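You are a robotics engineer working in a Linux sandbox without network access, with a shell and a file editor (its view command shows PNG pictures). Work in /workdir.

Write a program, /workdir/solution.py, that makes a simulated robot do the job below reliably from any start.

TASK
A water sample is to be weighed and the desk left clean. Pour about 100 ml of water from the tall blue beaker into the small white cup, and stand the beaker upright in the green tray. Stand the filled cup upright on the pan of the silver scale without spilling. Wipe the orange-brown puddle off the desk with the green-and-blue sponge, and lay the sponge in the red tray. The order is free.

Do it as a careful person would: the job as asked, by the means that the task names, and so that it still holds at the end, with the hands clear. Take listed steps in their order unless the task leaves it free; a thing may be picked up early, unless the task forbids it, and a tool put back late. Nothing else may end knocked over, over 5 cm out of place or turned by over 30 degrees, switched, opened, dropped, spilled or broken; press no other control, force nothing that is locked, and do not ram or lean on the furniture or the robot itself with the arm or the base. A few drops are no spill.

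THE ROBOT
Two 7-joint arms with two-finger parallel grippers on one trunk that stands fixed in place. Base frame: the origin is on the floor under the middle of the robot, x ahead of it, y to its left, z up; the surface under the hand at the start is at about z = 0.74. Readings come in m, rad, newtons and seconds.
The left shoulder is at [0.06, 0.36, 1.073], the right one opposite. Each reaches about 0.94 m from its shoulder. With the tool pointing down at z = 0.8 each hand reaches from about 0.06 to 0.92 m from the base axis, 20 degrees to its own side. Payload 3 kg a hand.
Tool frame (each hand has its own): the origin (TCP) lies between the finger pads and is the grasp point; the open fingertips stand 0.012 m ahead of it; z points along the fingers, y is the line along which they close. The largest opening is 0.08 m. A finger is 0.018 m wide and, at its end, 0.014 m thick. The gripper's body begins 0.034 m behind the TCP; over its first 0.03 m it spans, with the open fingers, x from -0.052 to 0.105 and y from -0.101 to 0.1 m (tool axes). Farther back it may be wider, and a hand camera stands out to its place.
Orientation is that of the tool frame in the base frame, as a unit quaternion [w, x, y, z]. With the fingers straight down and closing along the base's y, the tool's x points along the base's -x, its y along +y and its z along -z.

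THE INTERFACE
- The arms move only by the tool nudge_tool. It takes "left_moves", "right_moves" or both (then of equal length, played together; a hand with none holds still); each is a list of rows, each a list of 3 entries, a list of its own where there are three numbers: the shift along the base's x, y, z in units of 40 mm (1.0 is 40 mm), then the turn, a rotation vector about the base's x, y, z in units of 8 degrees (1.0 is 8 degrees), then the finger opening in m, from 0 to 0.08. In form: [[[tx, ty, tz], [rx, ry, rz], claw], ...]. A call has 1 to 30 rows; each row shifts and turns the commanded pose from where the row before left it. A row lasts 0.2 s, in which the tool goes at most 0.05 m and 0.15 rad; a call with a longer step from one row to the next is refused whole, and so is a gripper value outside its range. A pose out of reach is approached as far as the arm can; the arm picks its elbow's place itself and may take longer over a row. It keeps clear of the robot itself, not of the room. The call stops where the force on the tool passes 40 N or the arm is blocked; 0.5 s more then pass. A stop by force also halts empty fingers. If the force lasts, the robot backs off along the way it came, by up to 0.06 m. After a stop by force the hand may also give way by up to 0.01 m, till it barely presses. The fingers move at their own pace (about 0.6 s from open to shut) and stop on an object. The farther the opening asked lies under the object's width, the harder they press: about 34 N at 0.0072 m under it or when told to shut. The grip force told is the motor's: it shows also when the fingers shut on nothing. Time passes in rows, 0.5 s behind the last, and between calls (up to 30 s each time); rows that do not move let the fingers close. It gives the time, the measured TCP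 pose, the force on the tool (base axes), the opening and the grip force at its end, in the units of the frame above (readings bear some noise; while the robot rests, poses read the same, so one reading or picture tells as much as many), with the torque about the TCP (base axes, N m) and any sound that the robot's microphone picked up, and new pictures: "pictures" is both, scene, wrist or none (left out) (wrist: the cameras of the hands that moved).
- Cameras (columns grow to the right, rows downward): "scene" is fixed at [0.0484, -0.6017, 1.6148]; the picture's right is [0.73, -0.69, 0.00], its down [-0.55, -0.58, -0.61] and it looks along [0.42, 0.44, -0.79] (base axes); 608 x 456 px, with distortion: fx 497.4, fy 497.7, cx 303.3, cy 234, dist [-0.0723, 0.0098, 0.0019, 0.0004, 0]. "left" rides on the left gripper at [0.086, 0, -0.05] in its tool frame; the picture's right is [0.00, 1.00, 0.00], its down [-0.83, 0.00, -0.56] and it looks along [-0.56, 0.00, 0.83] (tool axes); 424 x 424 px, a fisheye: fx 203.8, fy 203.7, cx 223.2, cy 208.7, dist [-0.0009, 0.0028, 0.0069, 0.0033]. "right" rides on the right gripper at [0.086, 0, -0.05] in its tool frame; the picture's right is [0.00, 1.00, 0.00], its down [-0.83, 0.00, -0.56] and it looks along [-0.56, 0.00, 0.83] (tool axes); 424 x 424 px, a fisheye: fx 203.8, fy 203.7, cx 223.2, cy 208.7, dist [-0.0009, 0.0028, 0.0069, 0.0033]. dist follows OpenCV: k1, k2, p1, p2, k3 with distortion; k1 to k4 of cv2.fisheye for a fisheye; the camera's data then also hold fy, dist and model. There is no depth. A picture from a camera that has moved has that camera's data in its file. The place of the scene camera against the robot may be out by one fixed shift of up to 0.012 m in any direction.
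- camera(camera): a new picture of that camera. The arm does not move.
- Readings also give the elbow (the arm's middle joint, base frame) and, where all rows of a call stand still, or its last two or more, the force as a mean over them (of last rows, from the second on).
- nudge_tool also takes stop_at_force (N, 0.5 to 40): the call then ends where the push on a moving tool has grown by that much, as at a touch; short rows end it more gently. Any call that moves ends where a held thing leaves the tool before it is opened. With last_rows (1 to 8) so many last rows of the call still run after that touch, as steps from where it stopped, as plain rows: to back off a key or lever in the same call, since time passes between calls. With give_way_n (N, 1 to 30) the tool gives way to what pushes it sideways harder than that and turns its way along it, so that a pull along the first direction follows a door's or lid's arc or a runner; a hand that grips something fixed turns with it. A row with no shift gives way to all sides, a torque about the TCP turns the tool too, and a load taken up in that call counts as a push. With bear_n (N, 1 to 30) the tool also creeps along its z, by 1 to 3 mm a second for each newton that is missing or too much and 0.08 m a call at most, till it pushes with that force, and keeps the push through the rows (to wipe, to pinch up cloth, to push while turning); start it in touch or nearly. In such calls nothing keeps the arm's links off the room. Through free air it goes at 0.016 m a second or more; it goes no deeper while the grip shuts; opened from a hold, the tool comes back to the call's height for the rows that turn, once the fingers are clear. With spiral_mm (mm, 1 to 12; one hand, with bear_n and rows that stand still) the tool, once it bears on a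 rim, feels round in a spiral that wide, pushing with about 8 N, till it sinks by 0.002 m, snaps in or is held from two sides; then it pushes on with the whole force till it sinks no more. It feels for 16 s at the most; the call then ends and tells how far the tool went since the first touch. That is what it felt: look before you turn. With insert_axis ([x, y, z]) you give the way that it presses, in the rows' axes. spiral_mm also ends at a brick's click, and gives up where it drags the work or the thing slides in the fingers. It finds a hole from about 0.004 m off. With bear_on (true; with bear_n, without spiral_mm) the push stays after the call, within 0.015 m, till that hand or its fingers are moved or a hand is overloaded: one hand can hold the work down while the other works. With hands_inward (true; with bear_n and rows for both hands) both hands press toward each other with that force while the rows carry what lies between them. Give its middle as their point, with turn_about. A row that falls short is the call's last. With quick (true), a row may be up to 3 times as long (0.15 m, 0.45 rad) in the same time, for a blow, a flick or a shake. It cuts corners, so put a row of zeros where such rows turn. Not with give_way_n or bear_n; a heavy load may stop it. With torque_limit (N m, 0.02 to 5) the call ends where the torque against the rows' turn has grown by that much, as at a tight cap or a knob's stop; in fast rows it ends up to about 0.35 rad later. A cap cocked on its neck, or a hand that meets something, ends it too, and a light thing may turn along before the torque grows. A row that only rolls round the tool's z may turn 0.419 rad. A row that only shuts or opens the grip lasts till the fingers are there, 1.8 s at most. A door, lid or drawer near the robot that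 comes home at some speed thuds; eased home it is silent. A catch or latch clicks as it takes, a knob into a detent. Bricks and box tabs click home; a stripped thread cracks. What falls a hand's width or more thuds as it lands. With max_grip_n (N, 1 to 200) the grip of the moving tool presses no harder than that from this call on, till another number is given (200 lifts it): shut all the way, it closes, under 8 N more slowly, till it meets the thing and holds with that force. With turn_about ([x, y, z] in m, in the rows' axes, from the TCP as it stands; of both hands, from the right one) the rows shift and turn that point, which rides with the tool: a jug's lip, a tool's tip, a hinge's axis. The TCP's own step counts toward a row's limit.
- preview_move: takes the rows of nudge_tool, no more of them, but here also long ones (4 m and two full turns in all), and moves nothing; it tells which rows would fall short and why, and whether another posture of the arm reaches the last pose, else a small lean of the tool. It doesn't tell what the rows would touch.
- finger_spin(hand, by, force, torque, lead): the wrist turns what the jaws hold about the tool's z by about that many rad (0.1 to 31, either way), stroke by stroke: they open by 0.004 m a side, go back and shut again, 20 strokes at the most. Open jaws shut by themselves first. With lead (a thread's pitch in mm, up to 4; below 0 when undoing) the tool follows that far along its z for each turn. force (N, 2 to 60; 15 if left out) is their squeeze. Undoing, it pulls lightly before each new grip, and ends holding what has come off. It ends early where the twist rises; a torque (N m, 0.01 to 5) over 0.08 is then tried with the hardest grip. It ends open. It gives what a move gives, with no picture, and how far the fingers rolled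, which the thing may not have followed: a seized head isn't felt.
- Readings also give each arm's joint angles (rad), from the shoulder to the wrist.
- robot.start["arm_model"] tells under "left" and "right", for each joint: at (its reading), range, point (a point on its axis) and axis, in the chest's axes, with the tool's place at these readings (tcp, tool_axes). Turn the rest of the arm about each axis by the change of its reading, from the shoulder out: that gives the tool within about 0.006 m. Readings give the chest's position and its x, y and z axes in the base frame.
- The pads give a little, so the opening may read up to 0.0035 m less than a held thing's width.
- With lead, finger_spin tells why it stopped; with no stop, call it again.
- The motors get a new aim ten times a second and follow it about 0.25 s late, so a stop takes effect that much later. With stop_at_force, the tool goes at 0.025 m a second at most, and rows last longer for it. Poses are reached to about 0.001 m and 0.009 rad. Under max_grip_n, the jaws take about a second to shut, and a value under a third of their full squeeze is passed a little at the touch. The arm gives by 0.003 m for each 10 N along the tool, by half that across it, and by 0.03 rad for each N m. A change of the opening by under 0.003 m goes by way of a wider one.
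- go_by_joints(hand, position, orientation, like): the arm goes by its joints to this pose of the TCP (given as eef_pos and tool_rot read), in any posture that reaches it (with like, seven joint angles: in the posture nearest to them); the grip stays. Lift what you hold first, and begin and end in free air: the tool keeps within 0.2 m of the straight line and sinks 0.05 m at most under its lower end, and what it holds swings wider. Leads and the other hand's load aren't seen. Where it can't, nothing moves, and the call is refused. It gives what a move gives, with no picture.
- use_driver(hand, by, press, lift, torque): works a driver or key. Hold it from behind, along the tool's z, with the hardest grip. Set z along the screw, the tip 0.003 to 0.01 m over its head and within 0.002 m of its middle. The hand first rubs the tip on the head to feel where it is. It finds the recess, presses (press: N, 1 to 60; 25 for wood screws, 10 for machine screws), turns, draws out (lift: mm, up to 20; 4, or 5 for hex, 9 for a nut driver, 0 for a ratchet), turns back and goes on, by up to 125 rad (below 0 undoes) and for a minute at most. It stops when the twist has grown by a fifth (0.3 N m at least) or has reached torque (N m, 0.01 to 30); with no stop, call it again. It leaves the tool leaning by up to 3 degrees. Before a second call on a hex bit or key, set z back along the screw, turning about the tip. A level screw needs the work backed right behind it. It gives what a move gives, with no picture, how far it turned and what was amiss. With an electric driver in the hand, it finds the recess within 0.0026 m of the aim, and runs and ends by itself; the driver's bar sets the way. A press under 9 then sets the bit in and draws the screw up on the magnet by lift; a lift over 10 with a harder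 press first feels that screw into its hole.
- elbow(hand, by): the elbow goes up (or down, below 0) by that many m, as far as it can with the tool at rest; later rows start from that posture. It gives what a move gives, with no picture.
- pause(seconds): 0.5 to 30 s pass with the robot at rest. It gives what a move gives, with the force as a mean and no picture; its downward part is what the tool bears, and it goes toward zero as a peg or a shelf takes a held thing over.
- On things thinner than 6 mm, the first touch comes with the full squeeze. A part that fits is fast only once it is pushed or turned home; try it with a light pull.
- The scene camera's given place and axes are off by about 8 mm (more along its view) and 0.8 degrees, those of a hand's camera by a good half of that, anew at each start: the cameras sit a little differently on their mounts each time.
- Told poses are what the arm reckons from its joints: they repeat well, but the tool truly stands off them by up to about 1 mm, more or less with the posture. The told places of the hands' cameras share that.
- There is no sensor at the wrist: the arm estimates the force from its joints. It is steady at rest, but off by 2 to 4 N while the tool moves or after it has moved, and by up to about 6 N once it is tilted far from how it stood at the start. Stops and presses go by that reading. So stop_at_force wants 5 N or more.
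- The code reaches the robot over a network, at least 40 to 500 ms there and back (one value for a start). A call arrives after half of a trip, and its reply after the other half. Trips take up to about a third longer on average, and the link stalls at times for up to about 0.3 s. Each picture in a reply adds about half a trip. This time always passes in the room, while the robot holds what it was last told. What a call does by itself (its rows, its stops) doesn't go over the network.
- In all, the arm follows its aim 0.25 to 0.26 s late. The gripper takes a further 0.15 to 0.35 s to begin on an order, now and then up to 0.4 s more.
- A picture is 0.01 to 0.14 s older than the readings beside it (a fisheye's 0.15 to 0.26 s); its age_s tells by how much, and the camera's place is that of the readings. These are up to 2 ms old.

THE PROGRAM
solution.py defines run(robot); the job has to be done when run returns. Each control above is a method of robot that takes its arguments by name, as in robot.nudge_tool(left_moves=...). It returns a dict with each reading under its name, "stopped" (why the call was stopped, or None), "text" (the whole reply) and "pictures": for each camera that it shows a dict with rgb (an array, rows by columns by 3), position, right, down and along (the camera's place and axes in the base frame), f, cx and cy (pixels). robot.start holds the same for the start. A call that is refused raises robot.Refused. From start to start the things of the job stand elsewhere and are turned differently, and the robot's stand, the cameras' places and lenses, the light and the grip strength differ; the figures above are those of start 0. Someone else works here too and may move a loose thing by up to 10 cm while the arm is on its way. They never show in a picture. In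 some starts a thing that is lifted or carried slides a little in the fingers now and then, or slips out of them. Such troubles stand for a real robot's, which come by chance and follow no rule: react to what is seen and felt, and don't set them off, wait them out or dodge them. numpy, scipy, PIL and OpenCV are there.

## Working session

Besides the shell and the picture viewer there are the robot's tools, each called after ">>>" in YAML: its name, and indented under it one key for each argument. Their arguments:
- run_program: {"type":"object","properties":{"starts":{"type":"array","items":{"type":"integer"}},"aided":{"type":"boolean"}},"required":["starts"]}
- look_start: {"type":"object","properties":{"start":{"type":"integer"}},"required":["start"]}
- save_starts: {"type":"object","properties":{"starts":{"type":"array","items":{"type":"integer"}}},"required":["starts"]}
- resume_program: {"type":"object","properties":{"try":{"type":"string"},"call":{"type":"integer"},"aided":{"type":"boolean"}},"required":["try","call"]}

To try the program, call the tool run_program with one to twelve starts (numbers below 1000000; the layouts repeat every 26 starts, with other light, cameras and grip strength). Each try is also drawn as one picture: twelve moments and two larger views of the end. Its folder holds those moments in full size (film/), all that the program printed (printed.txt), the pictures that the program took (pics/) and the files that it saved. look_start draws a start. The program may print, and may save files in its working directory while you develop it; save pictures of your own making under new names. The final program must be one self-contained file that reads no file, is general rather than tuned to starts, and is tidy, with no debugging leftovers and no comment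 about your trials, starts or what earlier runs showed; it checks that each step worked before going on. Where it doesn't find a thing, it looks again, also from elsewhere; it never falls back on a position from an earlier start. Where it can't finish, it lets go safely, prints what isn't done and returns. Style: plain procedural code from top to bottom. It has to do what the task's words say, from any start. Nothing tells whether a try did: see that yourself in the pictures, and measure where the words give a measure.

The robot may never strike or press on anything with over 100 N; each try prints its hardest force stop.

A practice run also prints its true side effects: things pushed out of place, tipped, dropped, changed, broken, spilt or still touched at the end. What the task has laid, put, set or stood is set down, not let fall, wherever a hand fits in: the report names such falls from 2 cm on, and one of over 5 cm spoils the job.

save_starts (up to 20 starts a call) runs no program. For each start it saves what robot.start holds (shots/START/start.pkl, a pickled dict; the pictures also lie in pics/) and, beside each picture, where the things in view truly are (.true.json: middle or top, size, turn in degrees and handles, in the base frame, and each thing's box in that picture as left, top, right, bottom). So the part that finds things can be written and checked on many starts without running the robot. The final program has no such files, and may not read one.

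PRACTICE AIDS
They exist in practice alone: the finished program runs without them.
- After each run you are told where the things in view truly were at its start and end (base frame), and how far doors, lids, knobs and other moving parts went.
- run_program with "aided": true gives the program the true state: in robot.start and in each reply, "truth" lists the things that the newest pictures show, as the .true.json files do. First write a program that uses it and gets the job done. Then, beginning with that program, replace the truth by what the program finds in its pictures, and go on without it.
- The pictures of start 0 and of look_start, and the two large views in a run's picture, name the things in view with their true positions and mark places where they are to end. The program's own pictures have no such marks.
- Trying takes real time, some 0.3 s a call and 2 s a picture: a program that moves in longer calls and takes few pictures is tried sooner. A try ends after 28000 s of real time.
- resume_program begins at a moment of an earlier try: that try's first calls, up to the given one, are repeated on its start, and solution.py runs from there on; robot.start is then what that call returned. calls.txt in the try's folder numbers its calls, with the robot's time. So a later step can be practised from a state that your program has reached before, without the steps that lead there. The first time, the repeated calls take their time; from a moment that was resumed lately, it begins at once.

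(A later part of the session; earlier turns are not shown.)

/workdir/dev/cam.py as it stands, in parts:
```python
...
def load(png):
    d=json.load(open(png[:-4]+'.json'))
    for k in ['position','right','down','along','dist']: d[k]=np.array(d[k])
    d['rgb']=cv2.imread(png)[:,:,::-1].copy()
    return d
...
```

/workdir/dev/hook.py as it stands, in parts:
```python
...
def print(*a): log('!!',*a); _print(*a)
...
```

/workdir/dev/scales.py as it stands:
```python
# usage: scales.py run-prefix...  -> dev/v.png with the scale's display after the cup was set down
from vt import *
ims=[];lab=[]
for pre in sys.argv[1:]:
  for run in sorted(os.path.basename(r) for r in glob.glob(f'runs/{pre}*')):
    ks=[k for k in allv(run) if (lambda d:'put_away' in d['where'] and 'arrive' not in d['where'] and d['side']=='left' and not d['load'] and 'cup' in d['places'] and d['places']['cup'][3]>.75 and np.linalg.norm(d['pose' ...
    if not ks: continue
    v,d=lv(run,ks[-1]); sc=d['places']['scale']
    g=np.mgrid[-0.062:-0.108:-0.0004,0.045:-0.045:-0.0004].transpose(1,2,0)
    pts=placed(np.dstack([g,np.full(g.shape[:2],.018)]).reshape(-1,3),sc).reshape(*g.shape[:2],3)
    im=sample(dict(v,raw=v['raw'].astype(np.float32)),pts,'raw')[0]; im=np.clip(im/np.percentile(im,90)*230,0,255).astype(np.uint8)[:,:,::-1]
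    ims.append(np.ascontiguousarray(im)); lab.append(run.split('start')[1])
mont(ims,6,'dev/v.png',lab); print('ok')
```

```bash
cd /workdir; export PYTHONPATH=dev:$PYTHONPATH; python dev/scales.py 042; for s in 92 97; do echo == $s; cut -c1-220 runs/042_start$s/log.txt | grep -v 'bear_n'; done
```

```text
ok
== 92
  t34 survey missing [] {'monitor': [0.778, -0.357], 'green tray': [0.356, -0.381], 'red tray': [0.77, -0.013], 'scale': [0.666, 0.219], 'beaker': [0.584, -0.312], 'cup': [0.485, -0.044], 'sponge': [0.426, 0.254]} puddle
  t42 v7 pour_sample>pick_up>arrive beaker SEEN err [ 0.3 -0.6] pose [0.585, -0.31, 0.9, 65.05, -35.002] moved {}
  t44 v8 pour_sample>pick_up beaker SEEN err [ 0.5 -0.4] pose [0.584, -0.31, 0.887, 65.491, -34.971] moved {}
  t50 HOLD beaker pour_sample>pick_up>move [-23.3   0.4  37.4] tilt 0 top -809 lean 0 w 0.0644
    inhand v9 [  -2.6   -0.9 -104.5] err [ 1.1 -0.8 -0.6]
    ML v9 beaker 155
    dw beaker 0.0 lift 8 [ 0.58 -0.31]
    dw beaker 0.0 lift 10 [0.41 0.03]
    inhand v10 [-3.200e+00 -1.000e-01 -1.038e+02] err [ 0.2 -0.7 -0.1]
  t61 v10 pour_sample>bring_to_cup>arrive cup SEEN err [ 1.  -0.5] pose [0.415, 0.033, 0.891, 131.552, -34.753] moved {}
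    TIP 132 82.3
    inhand v11 [  -3.1   -0.3 -104.7] err [ 0.3 -0.4 -0.8]
  t65 v11 pour_sample>tip>tip cup SEEN err [-0.5  0.1] pose [0.45, -0.004, 0.871, 132.098, 0.617] moved {}
    dw beaker 0.0 lift 27 [ 0.45 -0.  ]
    dw beaker -0.4 lift 46 [0.41 0.04]
    inhand v12 [  -3.3    0.  -104.3] err [-0.5  0.9 -0.8]
  t75 v12 pour_sample>bring_to_cup>arrive cup SEEN err [ 1.  -0.6] pose [0.413, 0.035, 0.89, 132.092, -34.95] moved {}
    ML v12 cup 88
    ML v12 beaker 62
    TIP 132 83.8
    inhand v13 [-3.000e+00 -1.000e-01 -1.054e+02] err [-1.5  1.9 -0.7]
  t79 v13 pour_sample>tip>tip cup SEEN err [-0.2  0.1] pose [0.45, -0.004, 0.872, 131.329, 0.502] moved {}
    dw beaker -0.4 lift 27 [ 0.45 -0.  ]
!! Trying to pour the sample: row 23 steps farther than a row can; nothing moved
  t84 HOLD beaker clear_hands>stand_down>move [-20.7  -0.2  38.3] tilt 2 top -871 lean 0 w 0.064
    dw beaker -0.4 lift 69 [ 0.45 -0.  ]
    inhand v14 [-3.300e+00  1.000e-01 -1.043e+02] err [-0.5  1.2 -1.2]
    dw beaker -0.4 lift 70 [ 0.45 -0.  ]
  t93 clear_hands>stand_down>put_on_desk>set_down>touch_down {'stop_at_force': 5} stop=stopped in row 18 (right hand) z=0.8446 F=[-0.4, 0.0, 0.4] w=0.064 
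  t127 survey missing [] {'monitor': [0.779, -0.357], 'green tray': [0.356, -0.381], 'red tray': [0.77, -0.012], 'scale': [0.667, 0.22], 'beaker': [0.522, 0.055], 'cup': [0.484, -0.044], 'sponge': [0.427, 0.254]} puddle 
  t137 v21 pour_sample>pick_up>arrive beaker SEEN err [-0.6 -0.9] pose [0.525, 0.056, 0.899, 11.912, -34.756] moved {}
  t139 v22 pour_sample>pick_up beaker SEEN err [-0.6 -0.8] pose [0.523, 0.055, 0.889, 11.866, -35.36] moved {}
  t145 HOLD beaker pour_sample>pick_up>move [-23.1   0.4  36.4] tilt 0 top -810 lean 0 w 0.0644
    inhand v23 [-2.30e+00 -1.00e-01 -1.04e+02] err [-0.3 -0.6 -1.1]
    dw beaker 0.0 lift 9 [0.52 0.06]
  t152 SLID beaker pour_sample>bring_to_cup>arrive>travel>carry>move [-30.2  -1.8  43.7] tilt 2 top -801 lean 0 w 0.0651
    dw beaker 0.7 lift 10 [0.42 0.03]
  t154 SLID beaker pour_sample>bring_to_cup>arrive>travel>carry>move [-50.   -0.1  75.6] tilt 0 top -800 lean 0 w 0.0
  t154 pour_sample>bring_to_cup>arrive>travel>carry>move {} stop=stopped in row 2 (right hand): z=0.8906 F=[0.8, 0.1, -1.1] w=0.0 
!! Trying to pour the sample: the beaker slipped out of the right hand
  t192 survey missing [] {'monitor': [0.779, -0.357], 'green tray': [0.356, -0.381], 'red tray': [0.77, -0.012], 'scale': [0.667, 0.219], 'beaker': [0.417, 0.032], 'cup': [0.484, -0.044], 'sponge': [0.426, 0.254]} puddle
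  t205 v30 pour_sample>make_room_to_pour>pick_up>arrive cup SEEN err [-1.5  0.1] pose [0.485, -0.044, 0.9, -208.467, 15.242] moved {}
  t208 v31 pour_sample>make_room_to_pour>pick_up cup SEEN err [-2.2  1.4] pose [0.484, -0.044, 0.846, -208.493, 14.94] moved {}
  t215 HOLD cup pour_sample>make_room_to_pour>pick_up>move [ 4.9 -0.6 14.1] tilt 0 top -789 lean 0 w 0.0686
    dw cup 0.0 lift 9 [ 0.48 -0.04]
    inhand v32 [  0.9   0.  -55. ] err [-2.4  0.5 -1.6]
    dw cup 0.0 lift 46 [ 0.48 -0.04]
  t224 pour_sample>make_room_to_pour>put_on_desk>set_down>touch_down {'stop_at_force': 5} stop=stopped in row 18 (left hand): z=0.7939 F=[-3.2, -0.8, -2.1] w=0.0686 
  t229 v33 pour_sample>make_room_to_pour cup SEEN err [-0.8 -1. ] pose [0.481, -0.061, 0.91, -209.913, 14.966] moved {}
  t243 v34 pour_sample>pick_up>arrive beaker SEEN err [-1.3 -0.5] pose [0.419, 0.032, 0.9, 2.79, -35.059] moved {}
  t244 v35 pour_sample>pick_up beaker SEEN err [-1.  -0.8] pose [0.418, 0.032, 0.888, 2.679, -34.916] moved {}
  t250 HOLD beaker pour_sample>pick_up>move [-24.3   0.2  36.1] tilt 0 top -810 lean 0 w 0.064
    inhand v36 [  -1.7   -0.2 -103.5] err [-0.9 -0.5 -0.2]
    dw beaker 0.0 lift 10 [0.42 0.03]
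    dw beaker 0.0 lift 9 [ 0.56 -0.13]
    inhand v37 [-1.800e+00 -1.000e-01 -1.024e+02] err [-0.4  0.4  0.2]
  t258 v37 pour_sample>bring_to_cup>arrive cup SEEN err [-0.9 -0.9] pose [0.562, -0.129, 0.89, -39.944, -35.124] moved {}
    ML v37 cup 89
    ML v37 beaker 70
    TIP -40 82.3
    inhand v38 [  -1.7   -0.7 -105.3] err [ 0.4 -1.6 -2. ]
  t262 v38 pour_sample>tip>tip cup SEEN err [ 0.8 -1.7] pose [0.522, -0.095, 0.87, -39.624, 1.125] moved {}
    dw beaker 0.0 lift 24 [ 0.52 -0.09]
    dw beaker 0.0 lift 45 [ 0.56 -0.13]
    inhand v39 [-1.800e+00 -1.000e-01 -1.025e+02] err [ 0.1 -0.5  0.5]
  t271 v39 pour_sample>bring_to_cup>arrive cup SEEN err [-1.1 -0.7] pose [0.564, -0.13, 0.891, -40.0, -34.956] moved {}
    ML v39 cup 108
    ML v39 beaker 53
    dw beaker 0.0 lift 48 [ 0.56 -0.13]
    dw beaker 0.0 lift 10 [ 0.43 -0.29]
    inhand v40 [  -1.8   -0.2 -102.6] err [-0.8 -0.5  0.5]
    dw beaker 0.0 lift 46 [ 0.43 -0.29]
    inhand v41 [-1.700e+00 -1.000e-01 -1.026e+02] err [-0.5  0.   0.3]
  t280 v41 stow>put_away>arrive green tray SEEN err [-0.  -2.2] pose [0.358, -0.382, 0.889, -34.285, -35.199] moved {}
  t285 stow>put_away>set_down>touch_down {'stop_at_force': 5} stop=stopped in row 16 (right hand) z=0.8474 F=[0.6, 1.5, 0.3] w=0.064 
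  t289 v42 stow>put_away beaker SEEN err [-0.7  0.1] pose [0.359, -0.381, 0.91, -34.016, -35.048] moved {}
  t297 v43 stow>pick_up>arrive cup SEEN err [ 0.5 -1.6] pose [0.482, -0.062, 0.901, 0.115, -0.115] moved {}
  t299 v44 stow>pick_up cup SEEN err [ 2.9 -1.6] pose [0.483, -0.063, 0.846, 0.115, -0.115] moved {}
  t306 HOLD cup stow>pick_up>move [ 3.4  0.2 25.5] tilt 0 top -779 lean 0 w 0.0706
    dw cup 1.6 lift 9 [ 0.49 -0.06]
  t309 stow>put_away>arrive>travel>carry>check_grip>set_down>touch_down {'stop_at_force': 5} stop=stopped in row 4 (left hand):  z=0.8042 F=[-1.3, -1.6, -0.1] w=0.0706 
  t310 stow>put_away>arrive>travel>carry>check_grip>set_down>touch_down {'stop_at_force': 7} stop=stopped in row 3 (left hand):  z=0.804 F=[-1.8, -0.6, -0.5] w=0.0706 
  t311 stow>put_away>arrive>travel>carry>check_grip>set_down>touch_down {'stop_at_force': 9} stop=stopped in row 4 (left hand):  z=0.803 F=[-2.1, -0.3, -1.5] w=0.0706 
!! Trying to stand the cup on the scale: the cup slid in the left hand
  t348 survey missing [] {'monitor': [0.78, -0.357], 'green tray': [0.356, -0.381], 'red tray': [0.769, -0.012], 'scale': [0.666, 0.219], 'beaker': [0.357, -0.381], 'cup': [0.482, -0.064], 'sponge': [0.426, 0.254]} puddl
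  t357 v51 stow>pick_up>arrive cup SEEN err [ 0.8 -2.1] pose [0.482, -0.063, 0.901, -0.115, 0.115] moved {}
  t359 v52 stow>pick_up cup SEEN err [ 3.4 -1.7] pose [0.482, -0.065, 0.846, -0.115, -0.344] moved {}
  t366 HOLD cup stow>pick_up>move [ 2.5  0.3 16.1] tilt 1 top -789 lean 0 w 0.069
    dw cup 0.0 lift 10 [ 0.49 -0.06]
    dw cup 0.0 lift 11 [0.58 0.08]
    inhand v53 [  2.1   0.2 -55.8] err [ 5.1 -0.3 -0.3]
    dw cup 0.0 lift 45 [0.58 0.08]
    inhand v54 [  1.9   0.2 -55.8] err [ 4.6 -0.7 -0.7]
  t375 v54 stow>put_away>arrive scale SEEN err [-0.  -0.8] pose [0.684, 0.219, 0.841, 1.948, -0.231] moved {}
  t379 stow>put_away>set_down>touch_down {'stop_at_force': 5} stop=stopped in row 11 (left hand): z=0.8138 F=[-3.8, -1.0, -2.0] w=0.069 
  t383 v55 stow>put_away cup SEEN err [ 1.6 -0.5] pose [0.685, 0.219, 0.909, 2.406, -0.231] moved {}
    ML v55 cup 107
  t392 v56 wet drops []
  t400 v57 wipe_desk>pick_up>arrive sponge SEEN err [0.7 0.3] pose [0.427, 0.254, 0.899, -136.494, 9.932] moved {}
  t402 v58 wipe_desk>pick_up sponge SEEN err [1.1 0.8] pose [0.426, 0.255, 0.8, -136.494, 9.932] moved {}
  t410 HOLD sponge wipe_desk>pick_up>move [ 0.1 -1.   6.6] tilt None top 17 lean 0 w 0.0257
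  t417 wipe_desk>wipe>touch_down {'stop_at_force': 5} stop=stopped in row 18 (left hand): z=0.7612 F=[-3.0, -1.8, 0.7] w=0.0257 
  t440 v59 wet orange []
  t446 v60 stow>put_away>arrive red tray SEEN err [ 0.7 -0.8] pose [0.768, 0.019, 0.807, -25.286, 9.771] moved {}
  t451 stow>put_away>set_down>touch_down {'stop_at_force': 5} stop=stopped in row 17 (left hand): z=0.7658 F=[-1.0, 0.3, 1.2] w=0.0257 
  t456 v61 stow>put_away sponge SEEN err [ 0.3 -0.5] pose [0.768, 0.021, 0.91, -25.758, 10.243] moved {}
  t492 survey missing [] {'monitor': [0.779, -0.356], 'green tray': [0.357, -0.381], 'red tray': [0.771, -0.012], 'scale': [0.666, 0.219], 'beaker': [0.357, -0.381], 'cup': [0.68, 0.219], 'sponge': [0.771, 0.019]} puddle
!! Done.
== 97
  t34 survey missing [] {'monitor': [0.831, -0.306], 'green tray': [0.618, -0.413], 'red tray': [0.782, 0.05], 'scale': [0.717, 0.266], 'beaker': [0.55, -0.062], 'cup': [0.609, 0.066], 'sponge': [0.397, 0.208]} puddle [3
  t43 v7 pour_sample>pick_up>arrive beaker SEEN err [-0.3 -0.2] pose [0.553, -0.062, 0.899, 1.265, -34.697] moved {}
  t45 v8 pour_sample>pick_up beaker SEEN err [-0.4 -0.2] pose [0.553, -0.062, 0.888, 1.266, -35.168] moved {}
  t52 HOLD beaker pour_sample>pick_up>move [-23.   -0.3  36.4] tilt 0 top -810 lean 0 w 0.0637
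    inhand v9 [  -2.     0.  -102.6] err [-0.1  0.4  0.2]
    ML v9 beaker 154
    dw beaker 0.0 lift 10 [ 0.55 -0.06]
    dw beaker 0.0 lift 10 [0.54 0.14]
    inhand v10 [  -2.2   -0.  -102.5] err [ 0.9 -0.8  0.7]
  t62 v10 pour_sample>bring_to_cup>arrive cup SEEN err [ 1.  -1.2] pose [0.538, 0.142, 0.889, 132.773, -35.155] moved {}
    TIP 133 82.3
    inhand v11 [  -2.    -0.2 -103.1] err [ 0.6 -0.4 -0.2]
  t66 v11 pour_sample>tip>tip cup SEEN err [-0.6  0.6] pose [0.574, 0.105, 0.87, 132.971, 1.128] moved {}
    dw beaker 0.0 lift 27 [0.57 0.1 ]
    dw beaker -0.2 lift 45 [0.54 0.14]
    inhand v12 [-1.700e+00  1.000e-01 -1.034e+02] err [-1.   1.3 -0.9]
  t75 v12 pour_sample>bring_to_cup>arrive cup SEEN err [ 0.8 -1.2] pose [0.535, 0.145, 0.89, 133.046, -35.019] moved {}
    ML v12 cup 84
    ML v12 beaker 62
    TIP 133 84.7
    inhand v13 [  -1.5   -0.2 -104.1] err [-1.8  2.1  0.6]
  t79 v13 pour_sample>tip>tip cup SEEN err [-1.2  0. ] pose [0.574, 0.104, 0.87, 133.226, 0.813] moved {}
    dw beaker -0.2 lift 26 [0.57 0.1 ]
!! Trying to pour the sample: row 23 steps farther than a row can; nothing moved
  t84 HOLD beaker clear_hands>stand_down>move [-21.8   0.   37.1] tilt 3 top -870 lean 0 w 0.0635
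    dw beaker -0.2 lift 69 [0.57 0.1 ]
    inhand v14 [  -1.8    0.  -103.4] err [-1.2  1.2 -0.8]
    dw beaker -0.2 lift 69 [0.57 0.1 ]
  t92 clear_hands>stand_down>put_on_desk>set_down>touch_down {'stop_at_force': 5} stop=stopped in row 18 (right hand) z=0.8437 F=[0.9, -0.3, 2.3] w=0.0635 
  t125 survey missing [] {'monitor': [0.833, -0.306], 'green tray': [0.618, -0.413], 'red tray': [0.784, 0.05], 'scale': [0.717, 0.266], 'beaker': [0.522, 0.135], 'cup': [0.609, 0.066], 'sponge': [0.397, 0.207]} puddle [
  t135 v21 pour_sample>pick_up>arrive beaker SEEN err [-0.1 -0.2] pose [0.525, 0.134, 0.9, -27.808, -35.024] moved {}
  t136 v22 pour_sample>pick_up beaker SEEN err [ 0. -0.] pose [0.524, 0.135, 0.888, -27.808, -35.024] moved {}
  t142 HOLD beaker pour_sample>pick_up>move [-23.2   0.4  36. ] tilt 0 top -810 lean 0 w 0.0628
    inhand v23 [-2.50e+00  1.00e-01 -1.02e+02] err [-1.   0.3  0.6]
    dw beaker 0.0 lift 11 [0.52 0.14]
    dw beaker 0.0 lift 9 [0.54 0.14]
    inhand v24 [  -2.5    0.  -102.1] err [ 1.  -0.6  0.2]
  t155 v24 pour_sample>bring_to_cup>arrive cup SEEN err [ 1.3 -1.2] pose [0.537, 0.142, 0.888, 133.001, -34.963] moved {}
    ML v24 cup 83
    ML v24 beaker 72
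    TIP 133 82.3
    inhand v25 [  -2.3   -0.2 -102.6] err [ 1.  -0.5 -0.1]
  t159 v25 pour_sample>tip>tip cup SEEN err [-0.8  0.4] pose [0.573, 0.104, 0.87, 132.82, 0.663] moved {}
    dw beaker 0.0 lift 27 [0.57 0.1 ]
    dw beaker 0.0 lift 46 [0.54 0.14]
    inhand v26 [-2.500e+00  1.000e-01 -1.022e+02] err [ 0.9 -0.2  0.6]
  t168 v26 pour_sample>bring_to_cup>arrive cup SEEN err [ 1.2 -1. ] pose [0.535, 0.145, 0.889, 132.839, -35.125] moved {}
    ML v26 cup 102
    ML v26 beaker 52
    dw beaker 0.0 lift 47 [0.54 0.14]
    dw beaker 0.0 lift 10 [ 0.57 -0.26]
    inhand v27 [  -2.4    0.  -102.5] err [ 0.1 -0.6 -0.7]
    dw beaker 0.0 lift 45 [ 0.57 -0.26]
    inhand v28 [  -2.4   -0.  -102.5] err [ 0.5 -0.4  0.1]
  t180 v28 stow>put_away>arrive green tray SEEN err [-0.7  0.2] pose [0.617, -0.411, 0.889, 129.504, -34.903] moved {}
  t185 stow>put_away>set_down>touch_down {'stop_at_force': 5} stop=stopped in row 17 (right hand) z=0.8464 F=[0.1, 0.5, 2.6] w=0.0628 
  t189 v29 stow>put_away beaker SEEN err [ 1.  -0.5] pose [0.615, -0.41, 0.91, 129.504, -34.903] moved {}
  t199 v30 stow>pick_up>arrive cup SEEN err [-0.5 -1.2] pose [0.608, 0.066, 0.9, 2.177, 0.227] moved {}
  t201 v31 stow>pick_up cup SEEN err [ 2.3 -0.7] pose [0.608, 0.066, 0.846, 1.719, -0.345] moved {}
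  t207 HOLD cup stow>pick_up>move [ 2.2  0.1 16.7] tilt 0 top -789 lean 0 w 0.0689
    dw cup 0.0 lift 11 [0.61 0.07]
    inhand v32 [  3.2   0.7 -56. ] err [ 5.2  0.7 -0.6]
    dw cup 0.0 lift 44 [0.61 0.07]
  t211 SLID cup stow>put_away>arrive>travel>carry>move [ 42.4 -44.1  61.3] tilt 0 top -779 lean 0 w 0.047
  t211 stow>put_away>arrive>travel>carry>move {} stop=stopped in row 10 (left hand): z=0.8404 F=[0.5, 2.1, 0.2] w=0.047 
!! Trying to stand the cup on the scale: the cup slipped out of the left hand
  t245 survey missing [] {'monitor': [0.832, -0.306], 'green tray': [0.619, -0.413], 'red tray': [0.784, 0.05], 'scale': [0.716, 0.265], 'beaker': [0.617, -0.412], 'cup': [0.639, 0.124], 'sponge': [0.397, 0.207]} puddle 
  t252 v39 stow>pick_up>arrive cup SEEN err [ 0.  -1.5] pose [0.64, 0.124, 0.9, -52.311, 0.512] moved {}
  t254 v40 stow>pick_up cup SEEN err [ 1.1 -1.9] pose [0.638, 0.126, 0.846, -51.798, -0.256] moved {}
  t260 HOLD cup stow>pick_up>move [ 2.1 -0.8 14.3] tilt 0 top -790 lean 0 w 0.0682
    dw cup 0.0 lift 9 [0.64 0.13]
    inhand v41 [  1.9   0.3 -53.4] err [ 2.7 -2.7  0.2]
    dw cup 0.0 lift 47 [0.64 0.13]
    inhand v42 [  1.6   0.2 -53.4] err [ 2.4 -2.5 -0.2]
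  t266 v42 stow>put_away>arrive scale SEEN err [-0.7 -0.6] pose [0.734, 0.265, 0.841, -52.874, -0.0] moved {}
  t270 stow>put_away>set_down>touch_down {'stop_at_force': 5} stop=stopped in row 13 (left hand): z=0.8119 F=[0.5, -0.7, -1.0] w=0.0682 
  t274 v43 stow>put_away cup SEEN err [-0.5 -1.7] pose [0.737, 0.269, 0.91, -52.874, -0.0] moved {}
    ML v43 cup 105
  t282 v44 wet drops []
  t287 v45 wipe_desk>pick_up>arrive sponge SEEN err [ 0.1 -1.6] pose [0.397, 0.207, 0.901, 54.615, -0.204] moved {}
  t290 v46 wipe_desk>pick_up sponge SEEN err [-0.3 -0.9] pose [0.398, 0.209, 0.799, 54.924, 0.203] moved {}
  t297 HOLD sponge wipe_desk>pick_up>move [-0.5  0.4  6.5] tilt None top 17 lean 0 w 0.0232
  t305 wipe_desk>wipe>touch_down {'stop_at_force': 5} stop=stopped in row 19 (left hand): z=0.7613 F=[0.8, 2.0, 1.9] w=0.0234 
  t326 v47 wet orange []
  t330 v48 stow>put_away>arrive red tray SEEN err [-0.1 -1.1] pose [0.752, 0.046, 0.808, -9.175, 0.105] moved {}
  t335 stow>put_away>set_down>touch_down {'stop_at_force': 5} stop=stopped in row 17 (left hand): z=0.7656 F=[1.3, 1.0, 1.6] w=0.0234 
  t340 v49 stow>put_away sponge SEEN err [-2. -1.] pose [0.751, 0.047, 0.91, -9.756, -0.352] moved {}
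  t373 survey missing [] {'monitor': [0.833, -0.305], 'green tray': [0.619, -0.413], 'red tray': [0.783, 0.05], 'scale': [0.717, 0.266], 'beaker': [0.616, -0.411], 'cup': [0.738, 0.271], 'sponge': [0.752, 0.041]} puddle 
!! Done.
```

View /workdir/dev/v.png

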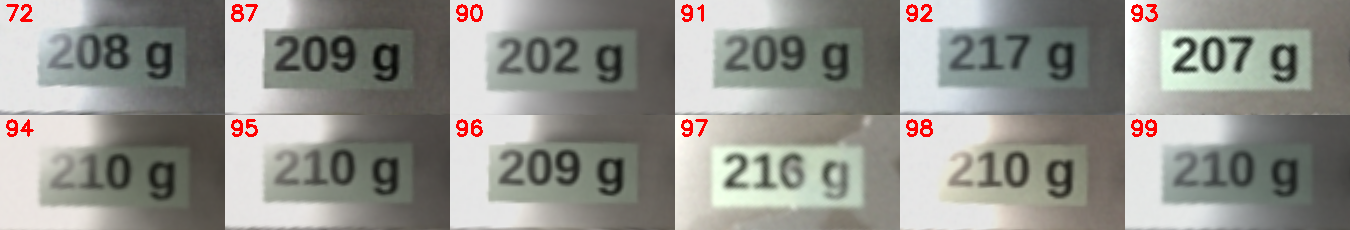

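```bash
cd /workdir; grep -rl "guide rail" shots runs --include=*.json --include=*.txt | head; cat shots/*/pics/*.true.json | python -c "
import sys,re,collections
print(collections.Counter(re.findall(r'\"name\": \"([^\"]+)\"',sys.stdin.read())))"; for s in 72 93 90; do echo == $s; cut -c1-200 runs/042_start$s/log.txt | grep -E 'SLID|dw|ML|TIP|!!|inhand|touch_down'; done
```

```text
shots/8/pics/000_scene.true.json
shots/8/pics/000_right.true.json
shots/8/pics/000_left.true.json
shots/156/pics/000_scene.true.json
shots/156/pics/000_right.true.json
shots/156/pics/000_left.true.json
shots/11/pics/000_scene.true.json
shots/11/pics/000_right.true.json
shots/11/pics/000_left.true.json
shots/29/pics/000_scene.true.json
Counter({'blue beaker': 150, 'small white cup': 150, 'green pass tray': 150, 'kitchen scale pan': 150, 'sponge': 150, 'red rework tray': 150, 'small monitor': 147, 'kitchen scale tare button': 147, 'kitchen scale': 144, 'wire spool': 36, 'guide rail': 30})
== 72
    inhand v9 [  -2.5   -0.2 -103.2] err [ 0.2 -0.7 -1.2]
    ML v9 beaker 156
    dw beaker 0.0 lift 9 [ 0.69 -0.14]
  t71 SLID beaker pour_sample>bring_to_cup>arrive>travel>carry>move [-23.   -1.1  49.5] tilt 0 top -800 lean 0 w 0.0648
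    dw beaker 1.0 lift 11 [ 0.4  -0.03]
  t74 pour_sample>bring_to_cup>arrive>travel>carry>check_grip>set_down>touch_down {'stop_at_force': 5} stop=stopped in row 2 (right hand): z=0.8534 F=[-0.6, 2.0, 1.5] w=0.0648 
  t75 pour_sample>bring_to_cup>arrive>travel>carry>check_grip>set_down>touch_down {'stop_at_force': 7} stop=stopped in row 2 (right hand): z=0.8536 F=[-0.8, 0.7, 1.6] w=0.0648 
  t76 pour_sample>bring_to_cup>arrive>travel>carry>check_grip>set_down>touch_down {'stop_at_force': 9} stop=stopped in row 3 (right hand): z=0.8535 F=[-0.3, -0.3, 1.1] w=0.0648 
!! Trying to pour the sample: the beaker slid in the right hand
    dw cup 0.0 lift 10 [ 0.47 -0.1 ]
    dw cup 0.0 lift 10 [ 0.52 -0.06]
  t158 pour_sample>make_room_to_pour>put_on_desk>set_down>touch_down {'stop_at_force': 5} stop=stopped in row 18 (left hand): z=0.7957 F=[1.7, 1.0, -0.1] w=0.0682 
    inhand v21 [  -1.8   -0.2 -103.8] err [-1.2 -0.9 -1.2]
    dw beaker 0.0 lift 9 [ 0.4  -0.04]
    dw beaker 0.0 lift 10 [ 0.6  -0.13]
    inhand v22 [-2.000e+00 -1.000e-01 -1.028e+02] err [-1.5  0.2 -0.6]
    TIP -42 82.3
    inhand v23 [  -2.     0.4 -102.6] err [-1.5  0.7 -0.6]
    dw beaker 0.0 lift 27 [ 0.56 -0.1 ]
    dw beaker 0.0 lift 46 [ 0.6  -0.13]
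    inhand v24 [  -1.9   -0.2 -102.9] err [-1.4  0.6  0.6]
    ML v24 cup 101
    ML v24 beaker 60
    dw beaker 0.0 lift 46 [ 0.6  -0.13]
    dw beaker 0.0 lift 10 [ 0.52 -0.29]
    inhand v25 [  -1.9   -0.2 -103. ] err [-1.   0.3 -0.3]
    dw beaker 0.0 lift 46 [ 0.52 -0.29]
    inhand v26 [  -2.    -0.2 -103. ] err [-1.   0.5 -0.4]
  t228 stow>put_away>set_down>touch_down {'stop_at_force': 5} stop=stopped in row 16 (right hand) z=0.8469 F=[0.7, 2.1, -1.0] w=0.0643 
    dw cup 0.0 lift 10 [ 0.52 -0.06]
    dw cup 0.0 lift 10 [0.62 0.08]
    inhand v30 [  1.6   2.3 -56.7] err [ 3.9  2.5 -1.8]
    dw cup 0.0 lift 44 [0.61 0.08]
    inhand v31 [  0.2  -0.3 -54.9] err [ 2.4 -0.5 -0.1]
  t270 stow>put_away>set_down>touch_down {'stop_at_force': 5} stop=stopped in row 12 (left hand): z=0.8126 F=[-0.2, 0.3, 0.2] w=0.0689 
    ML v32 cup 98
  t313 wipe_desk>wipe>touch_down {'stop_at_force': 5} stop=stopped in row 19 (left hand): z=0.7616 F=[0.1, -0.6, 2.3] w=0.0242 
  t346 wipe_desk>wipe>touch_down {'stop_at_force': 5} stop=stopped in row 18 (left hand): z=0.7619 F=[0.5, -0.8, 1.5] w=0.0242 
  t362 stow>put_away>set_down>touch_down {'stop_at_force': 5} stop=stopped in row 16 (left hand): z=0.7669 F=[-0.5, -0.4, 3.1] w=0.0242 
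!! Done.
== 93
    inhand v9 [-1.800e+00 -1.000e-01 -1.039e+02] err [-0.3  0.5 -1.6]
    ML v9 beaker 157
    dw beaker 0.0 lift 8 [ 0.57 -0.19]
    dw beaker 0.0 lift 10 [0.45 0.02]
    inhand v10 [-1.600e+00  1.000e-01 -1.032e+02] err [-0.3 -0.2 -1. ]
    TIP 128 82.3
    inhand v11 [  -1.3    0.2 -103.8] err [-1.   0.8 -0.4]
    dw beaker 0.0 lift 26 [ 0.49 -0.02]
    dw beaker -0.1 lift 46 [0.45 0.02]
    inhand v12 [  -1.6    0.2 -103.2] err [-0.   0.1 -0.9]
    ML v12 cup 98
    ML v12 beaker 57
    dw beaker -0.1 lift 47 [0.45 0.02]
    dw beaker -0.1 lift 11 [ 0.47 -0.22]
    inhand v13 [  -2.     0.4 -103.3] err [-0.3  0.  -0.9]
    dw beaker -0.1 lift 46 [ 0.47 -0.22]
    inhand v14 [  -1.8    0.4 -103.5] err [-0.8 -0.3 -0.8]
  t106 stow>put_away>set_down>touch_down {'stop_at_force': 5} stop=stopped in row 16 (right hand) z=0.8472 F=[1.3, 0.1, 5.5] w=0.0642 
    dw cup 0.0 lift 10 [ 0.52 -0.06]
  t138 SLID cup stow>put_away>arrive>travel>carry>move [ 5.9 -2.5 23.9] tilt 4 top -781 lean 0 w 0.07
    dw cup 1.4 lift 10 [0.58 0.08]
  t140 stow>put_away>arrive>travel>carry>check_grip>set_down>touch_down {'stop_at_force': 5} stop=stopped in row 3 (left hand):  z=0.8042 F=[-0.1, -0.5, 2.1] w=0.0698 
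  t142 stow>put_away>arrive>travel>carry>check_grip>set_down>touch_down {'stop_at_force': 7} stop=stopped in row 4 (left hand):  z=0.802 F=[1.5, -0.1, 0.4] w=0.069 
  t144 SLID cup stow>put_away>arrive>travel>carry>check_grip>set_down>touch_down [ 6.5 -0.3 20.4] tilt 0 top -779 lean 0 w 0.0688
  t144 stow>put_away>arrive>travel>carry>check_grip>set_down>touch_down {'stop_at_force': 9} stop=stopped in row 4 (left hand):  z=0.7994 F=[-0.1, 0.5, -0.5] w=0.0688 
!! Trying to stand the cup on the scale: the cup slid in the left hand
    dw cup 0.0 lift 10 [0.58 0.08]
    inhand v26 [  1.1  -0.3 -54.8] err [ 0.4 -1.6  0.2]
    dw cup 0.0 lift 46 [0.58 0.08]
    inhand v27 [  1.8  -0.2 -55.3] err [ 1.3 -2.2 -0.1]
  t226 stow>put_away>set_down>touch_down {'stop_at_force': 5} stop=stopped in row 12 (left hand): z=0.8131 F=[0.8, 1.3, 1.5] w=0.0677 
    ML v28 cup 94
  t269 wipe_desk>wipe>touch_down {'stop_at_force': 5} stop=stopped in row 17 (left hand): z=0.7638 F=[0.0, 2.2, 3.1] w=0.0248 
  t303 stow>put_away>set_down>touch_down {'stop_at_force': 5} stop=stopped in row 16 (left hand): z=0.7674 F=[-1.7, -0.5, 3.0] w=0.0248 
!! Done.
== 90
    inhand v9 [  -3.     0.  -102.4] err [-0.6  1.   0.2]
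    ML v9 beaker 153
    dw beaker 0.0 lift 10 [ 0.66 -0.15]
    dw beaker 0.0 lift 10 [0.63 0.09]
    inhand v10 [  -2.8   -0.3 -103.2] err [-0.  -0.2 -0.5]
    TIP -47 82.3
    inhand v11 [  -2.8   -0.2 -103.2] err [0.  0.2 0.1]
    dw beaker 0.0 lift 28 [0.58 0.14]
  t86 SLID beaker pour_sample>tip>tip>move [-18.8   1.   38.7] tilt 2 top -847 lean 0 w 0.0632
    dw beaker -1.2 lift 46 [0.62 0.1 ]
    inhand v12 [-5.800e+00 -1.000e-01 -1.035e+02] err [ 0.2 -1.8 -0.5]
    ML v12 cup 97
    ML v12 beaker 60
    dw beaker -1.2 lift 46 [0.62 0.1 ]
    inhand v13 [  -5.7   -0.2 -103.5] err [ 0.3 -1.7 -0.5]
    dw beaker -1.2 lift 46 [0.62 0.1 ]
    inhand v14 [  -6.    -0.  -103.2] err [-0.7 -0.9 -0.6]
  t108 stow>put_away>set_down>touch_down {'stop_at_force': 5} stop=stopped in row 16 (right hand) z=0.8474 F=[-0.6, -1.9, 0.0] w=0.0632 
    dw cup 0.0 lift 9 [0.55 0.18]
    inhand v18 [  0.5  -0.2 -54.9] err [ 1.3 -0.6 -0.8]
    dw cup 0.0 lift 46 [0.55 0.18]
    inhand v19 [ -0.3  -0.2 -54.3] err [ 0.8 -0.6  0.8]
  t145 stow>put_away>set_down>touch_down {'stop_at_force': 5} stop=stopped in row 12 (left hand): z=0.8128 F=[-0.7, -0.5, -0.6] w=0.0688 
    ML v20 cup 89
  t187 wipe_desk>wipe>touch_down {'stop_at_force': 5} stop=stopped in row 18 (left hand): z=0.7637 F=[-1.1, -0.1, 1.1] w=0.0264 
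  t227 stow>put_away>set_down>touch_down {'stop_at_force': 5} stop=stopped in row 16 (left hand): z=0.7689 F=[-0.9, 1.5, 1.2] w=0.0264 
!! Done.
```

View /workdir/runs/042_start93/film.png

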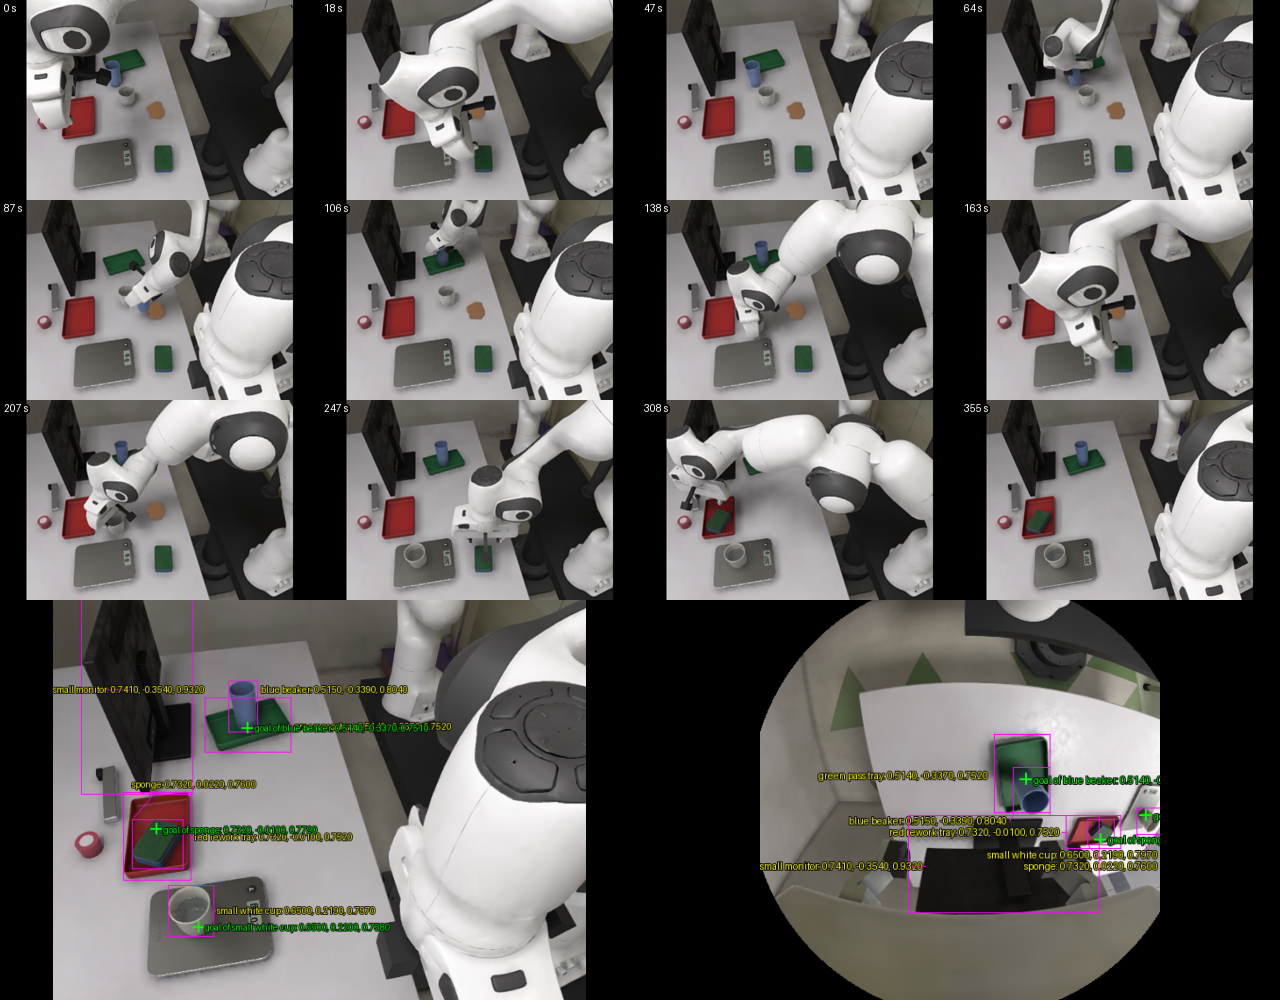

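```bash
cd /workdir; ls runs/042_start93 | grep -v '^v0' ; ls runs/042_start93/pics | head -5; cat runs/042_start93/pics/$(ls runs/042_start93/pics | grep json | tail -1); echo; python - <<'E'
import json,glob
seen=set()
for f in sorted(glob.glob('shots/*/pics/000_scene.true.json')):
    d=json.load(open(f)); d=d if isinstance(d,list) else d.get('things',d)
    T={t['name']:t for t in d}
    s=int(f.split('/')[1])%26
    for n in ('wire spool','guide rail'):
        if n in T and (s,n) not in seen:
            seen.add((s,n)); print(s,n,T[n]['centre'],T[n].get('size'),'tray',T['red rework tray']['centre'][:2])
E
cat dev/vt.py
```

```text
calls.txt
film
film.png
log.txt
pics
printed.txt
solution.py
000_left.json
000_left.png
000_right.json
000_right.png
000_scene.json
{"position": [0.37, -0.1408, 1.0726], "right": [-0.002, 1.0, 0.0006], "down": [0.8709, 0.0014, 0.4916], "along": [0.4916, 0.0014, -0.8709], "f": 203.8, "cx": 223.2, "cy": 208.7, "fy": 203.7, "dist": [-0.0009, 0.0028, 0.0069, 0.0033], "model": "fisheye", "age_s": 0.198}
0 wire spool [0.798, -0.005, 0.755] [0.05, 0.05, 0.03] tray [0.65, -0.011]
10 wire spool [0.883, -0.004, 0.755] [0.05, 0.05, 0.03] tray [0.703, 0.03]
0 guide rail [0.778, -0.15, 0.751] [0.17, 0.045, 0.022] tray [0.65, -0.011]
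11 guide rail [0.778, -0.161, 0.751] [0.17, 0.045, 0.022] tray [0.643, 0.026]
15 guide rail [0.86, -0.149, 0.751] [0.17, 0.045, 0.022] tray [0.732, -0.01]
3 guide rail [0.778, -0.061, 0.751] [0.17, 0.045, 0.022] tray [0.65, 0.078]
8 guide rail [0.821, -0.149, 0.751] [0.17, 0.045, 0.022] tray [0.694, -0.01]
5 wire spool [0.85, -0.004, 0.755] [0.05, 0.05, 0.03] tray [0.701, -0.01]
7 guide rail [0.843, -0.199, 0.751] [0.17, 0.045, 0.022] tray [0.714, -0.06]
9 wire spool [0.798, -0.016, 0.755] [0.05, 0.05, 0.03] tray [0.776, 0.162]
import os,glob,pickle,time,sys; os.chdir('/workdir'); sys.path.insert(0,'dev')
exec(open('src/p1_head.py').read()+open('src/p2_vision.py').read())
from mont import mont
AX=np.array([[0,1,0],[-.8265,0,-.563],[-.563,0,.8265]]); AX/=np.linalg.norm(AX,axis=1)[:,None]; AT=np.array([.0862,0,-.0497])
NAMES={'blue beaker':'beaker','small white cup':'cup','green pass tray':'green tray','red rework tray':'red tray','kitchen scale':'scale','sponge':'sponge','small monitor':'monitor'}
def tool(c):
    R=np.array([c['right'],c['down'],c['along']]).T@AX; return np.array(c['position'])-R@AT,R
def places(truth):
    T={}
    for t in truth:
        n=NAMES.get(t['name'])
        if not n: continue
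        yaw=np.radians(t.get('yaw',0))
        if n=='sponge': k=np.array(t['corners']); d=k[1]-k[0]; d=d if np.hypot(*d[:2])>.075 else k[2]-k[1]; yaw=np.arctan2(d[1],d[0])
        if n=='scale': yaw+=np.pi/2
        if n=='monitor': yaw-=np.pi/2
        T[n]=np.array([*t['centre'][:2],yaw,t['foot_top_z'][0] if 'foot_top_z' in t else t['top_z']-.032])
    return T
def survey(d):
    views=[];T={};info=[]
    for h in ('left','right'):
        R=[pickle.load(open(f,'rb')) for f in sorted(glob.glob(f'{d}/snap*_{h}.pkl'))][:3]; C=[r['pictures'][h] for r in R]
        for r in R: T.update(places(r['truth']))
        l0=told_lens(C[0],*tool(C[0])); lens=calibrate(l0,[c['rgb'] for c in C]); info.append(np.round((lens['eye']-l0['eye'])@AX.T*1000,1))
        views+=[dict(develop(c['rgb'],lens,*tool(c),0.08,[]),raw=c['rgb'],lens=lens) for c in C]
    return views,T,info
def draw(v,curves,sc=1.5,gamma=.8):
    im=cv2.resize((255*(v['raw'][:,:,::-1]/255)**gamma*(0.5+.5*v['free'][...,None])).astype(np.uint8),None,fx=sc,fy=sc,interpolation=cv2.INTER_CUBIC)
    for cu in curves:
        for q in (pixels(v,cu)+.5)*sc-.5: cv2.circle(im,(int(round(q[0])),int(round(q[1]))),1,(0,0,255),-1)
    return im
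def err(n,p,t):
    if p is None or t is None: return None
    a=(p[2]-t[2]+np.pi/2)%np.pi-np.pi/2 if n not in('cup','beaker') else 0
    return np.round([*(p[:2]-t[:2])*1000,a/DEG],1)
exec(open('src/p3_motion.py').read()+open('src/p4_job.py').read()+open('src/p5_steps.py').read())
def lv(run,k,mask=True):
    d=pickle.load(open(f'runs/{run}/v{k:03d}.pkl','rb')); lens=d['lens']
    if lens is None:
        for j in range(k,k+9):
            e=pickle.load(open(f'runs/{run}/v{j:03d}.pkl','rb'))
            if e['side']==d['side'] and e['lens'] is not None: lens=e['lens']; break
        else: lens=told_lens(d['pic'],d['position'],d['axes'])
    h=SimpleNamespace(load=d['load'],upright=d['upright'],foot=d['foot'],lens=lens)
    v=dict(develop(d['pic']['rgb'],lens,d['position'],d['axes'],d['width'],load_solids(h) if mask else []),raw=d['pic']['rgb']); d['hand']=h; d['T']=places(d['truth'] or [])
    return v,d
def allv(run): return [int(f[-7:-4]) for f in sorted(glob.glob(f'runs/{run}/v*.pkl'))]
```

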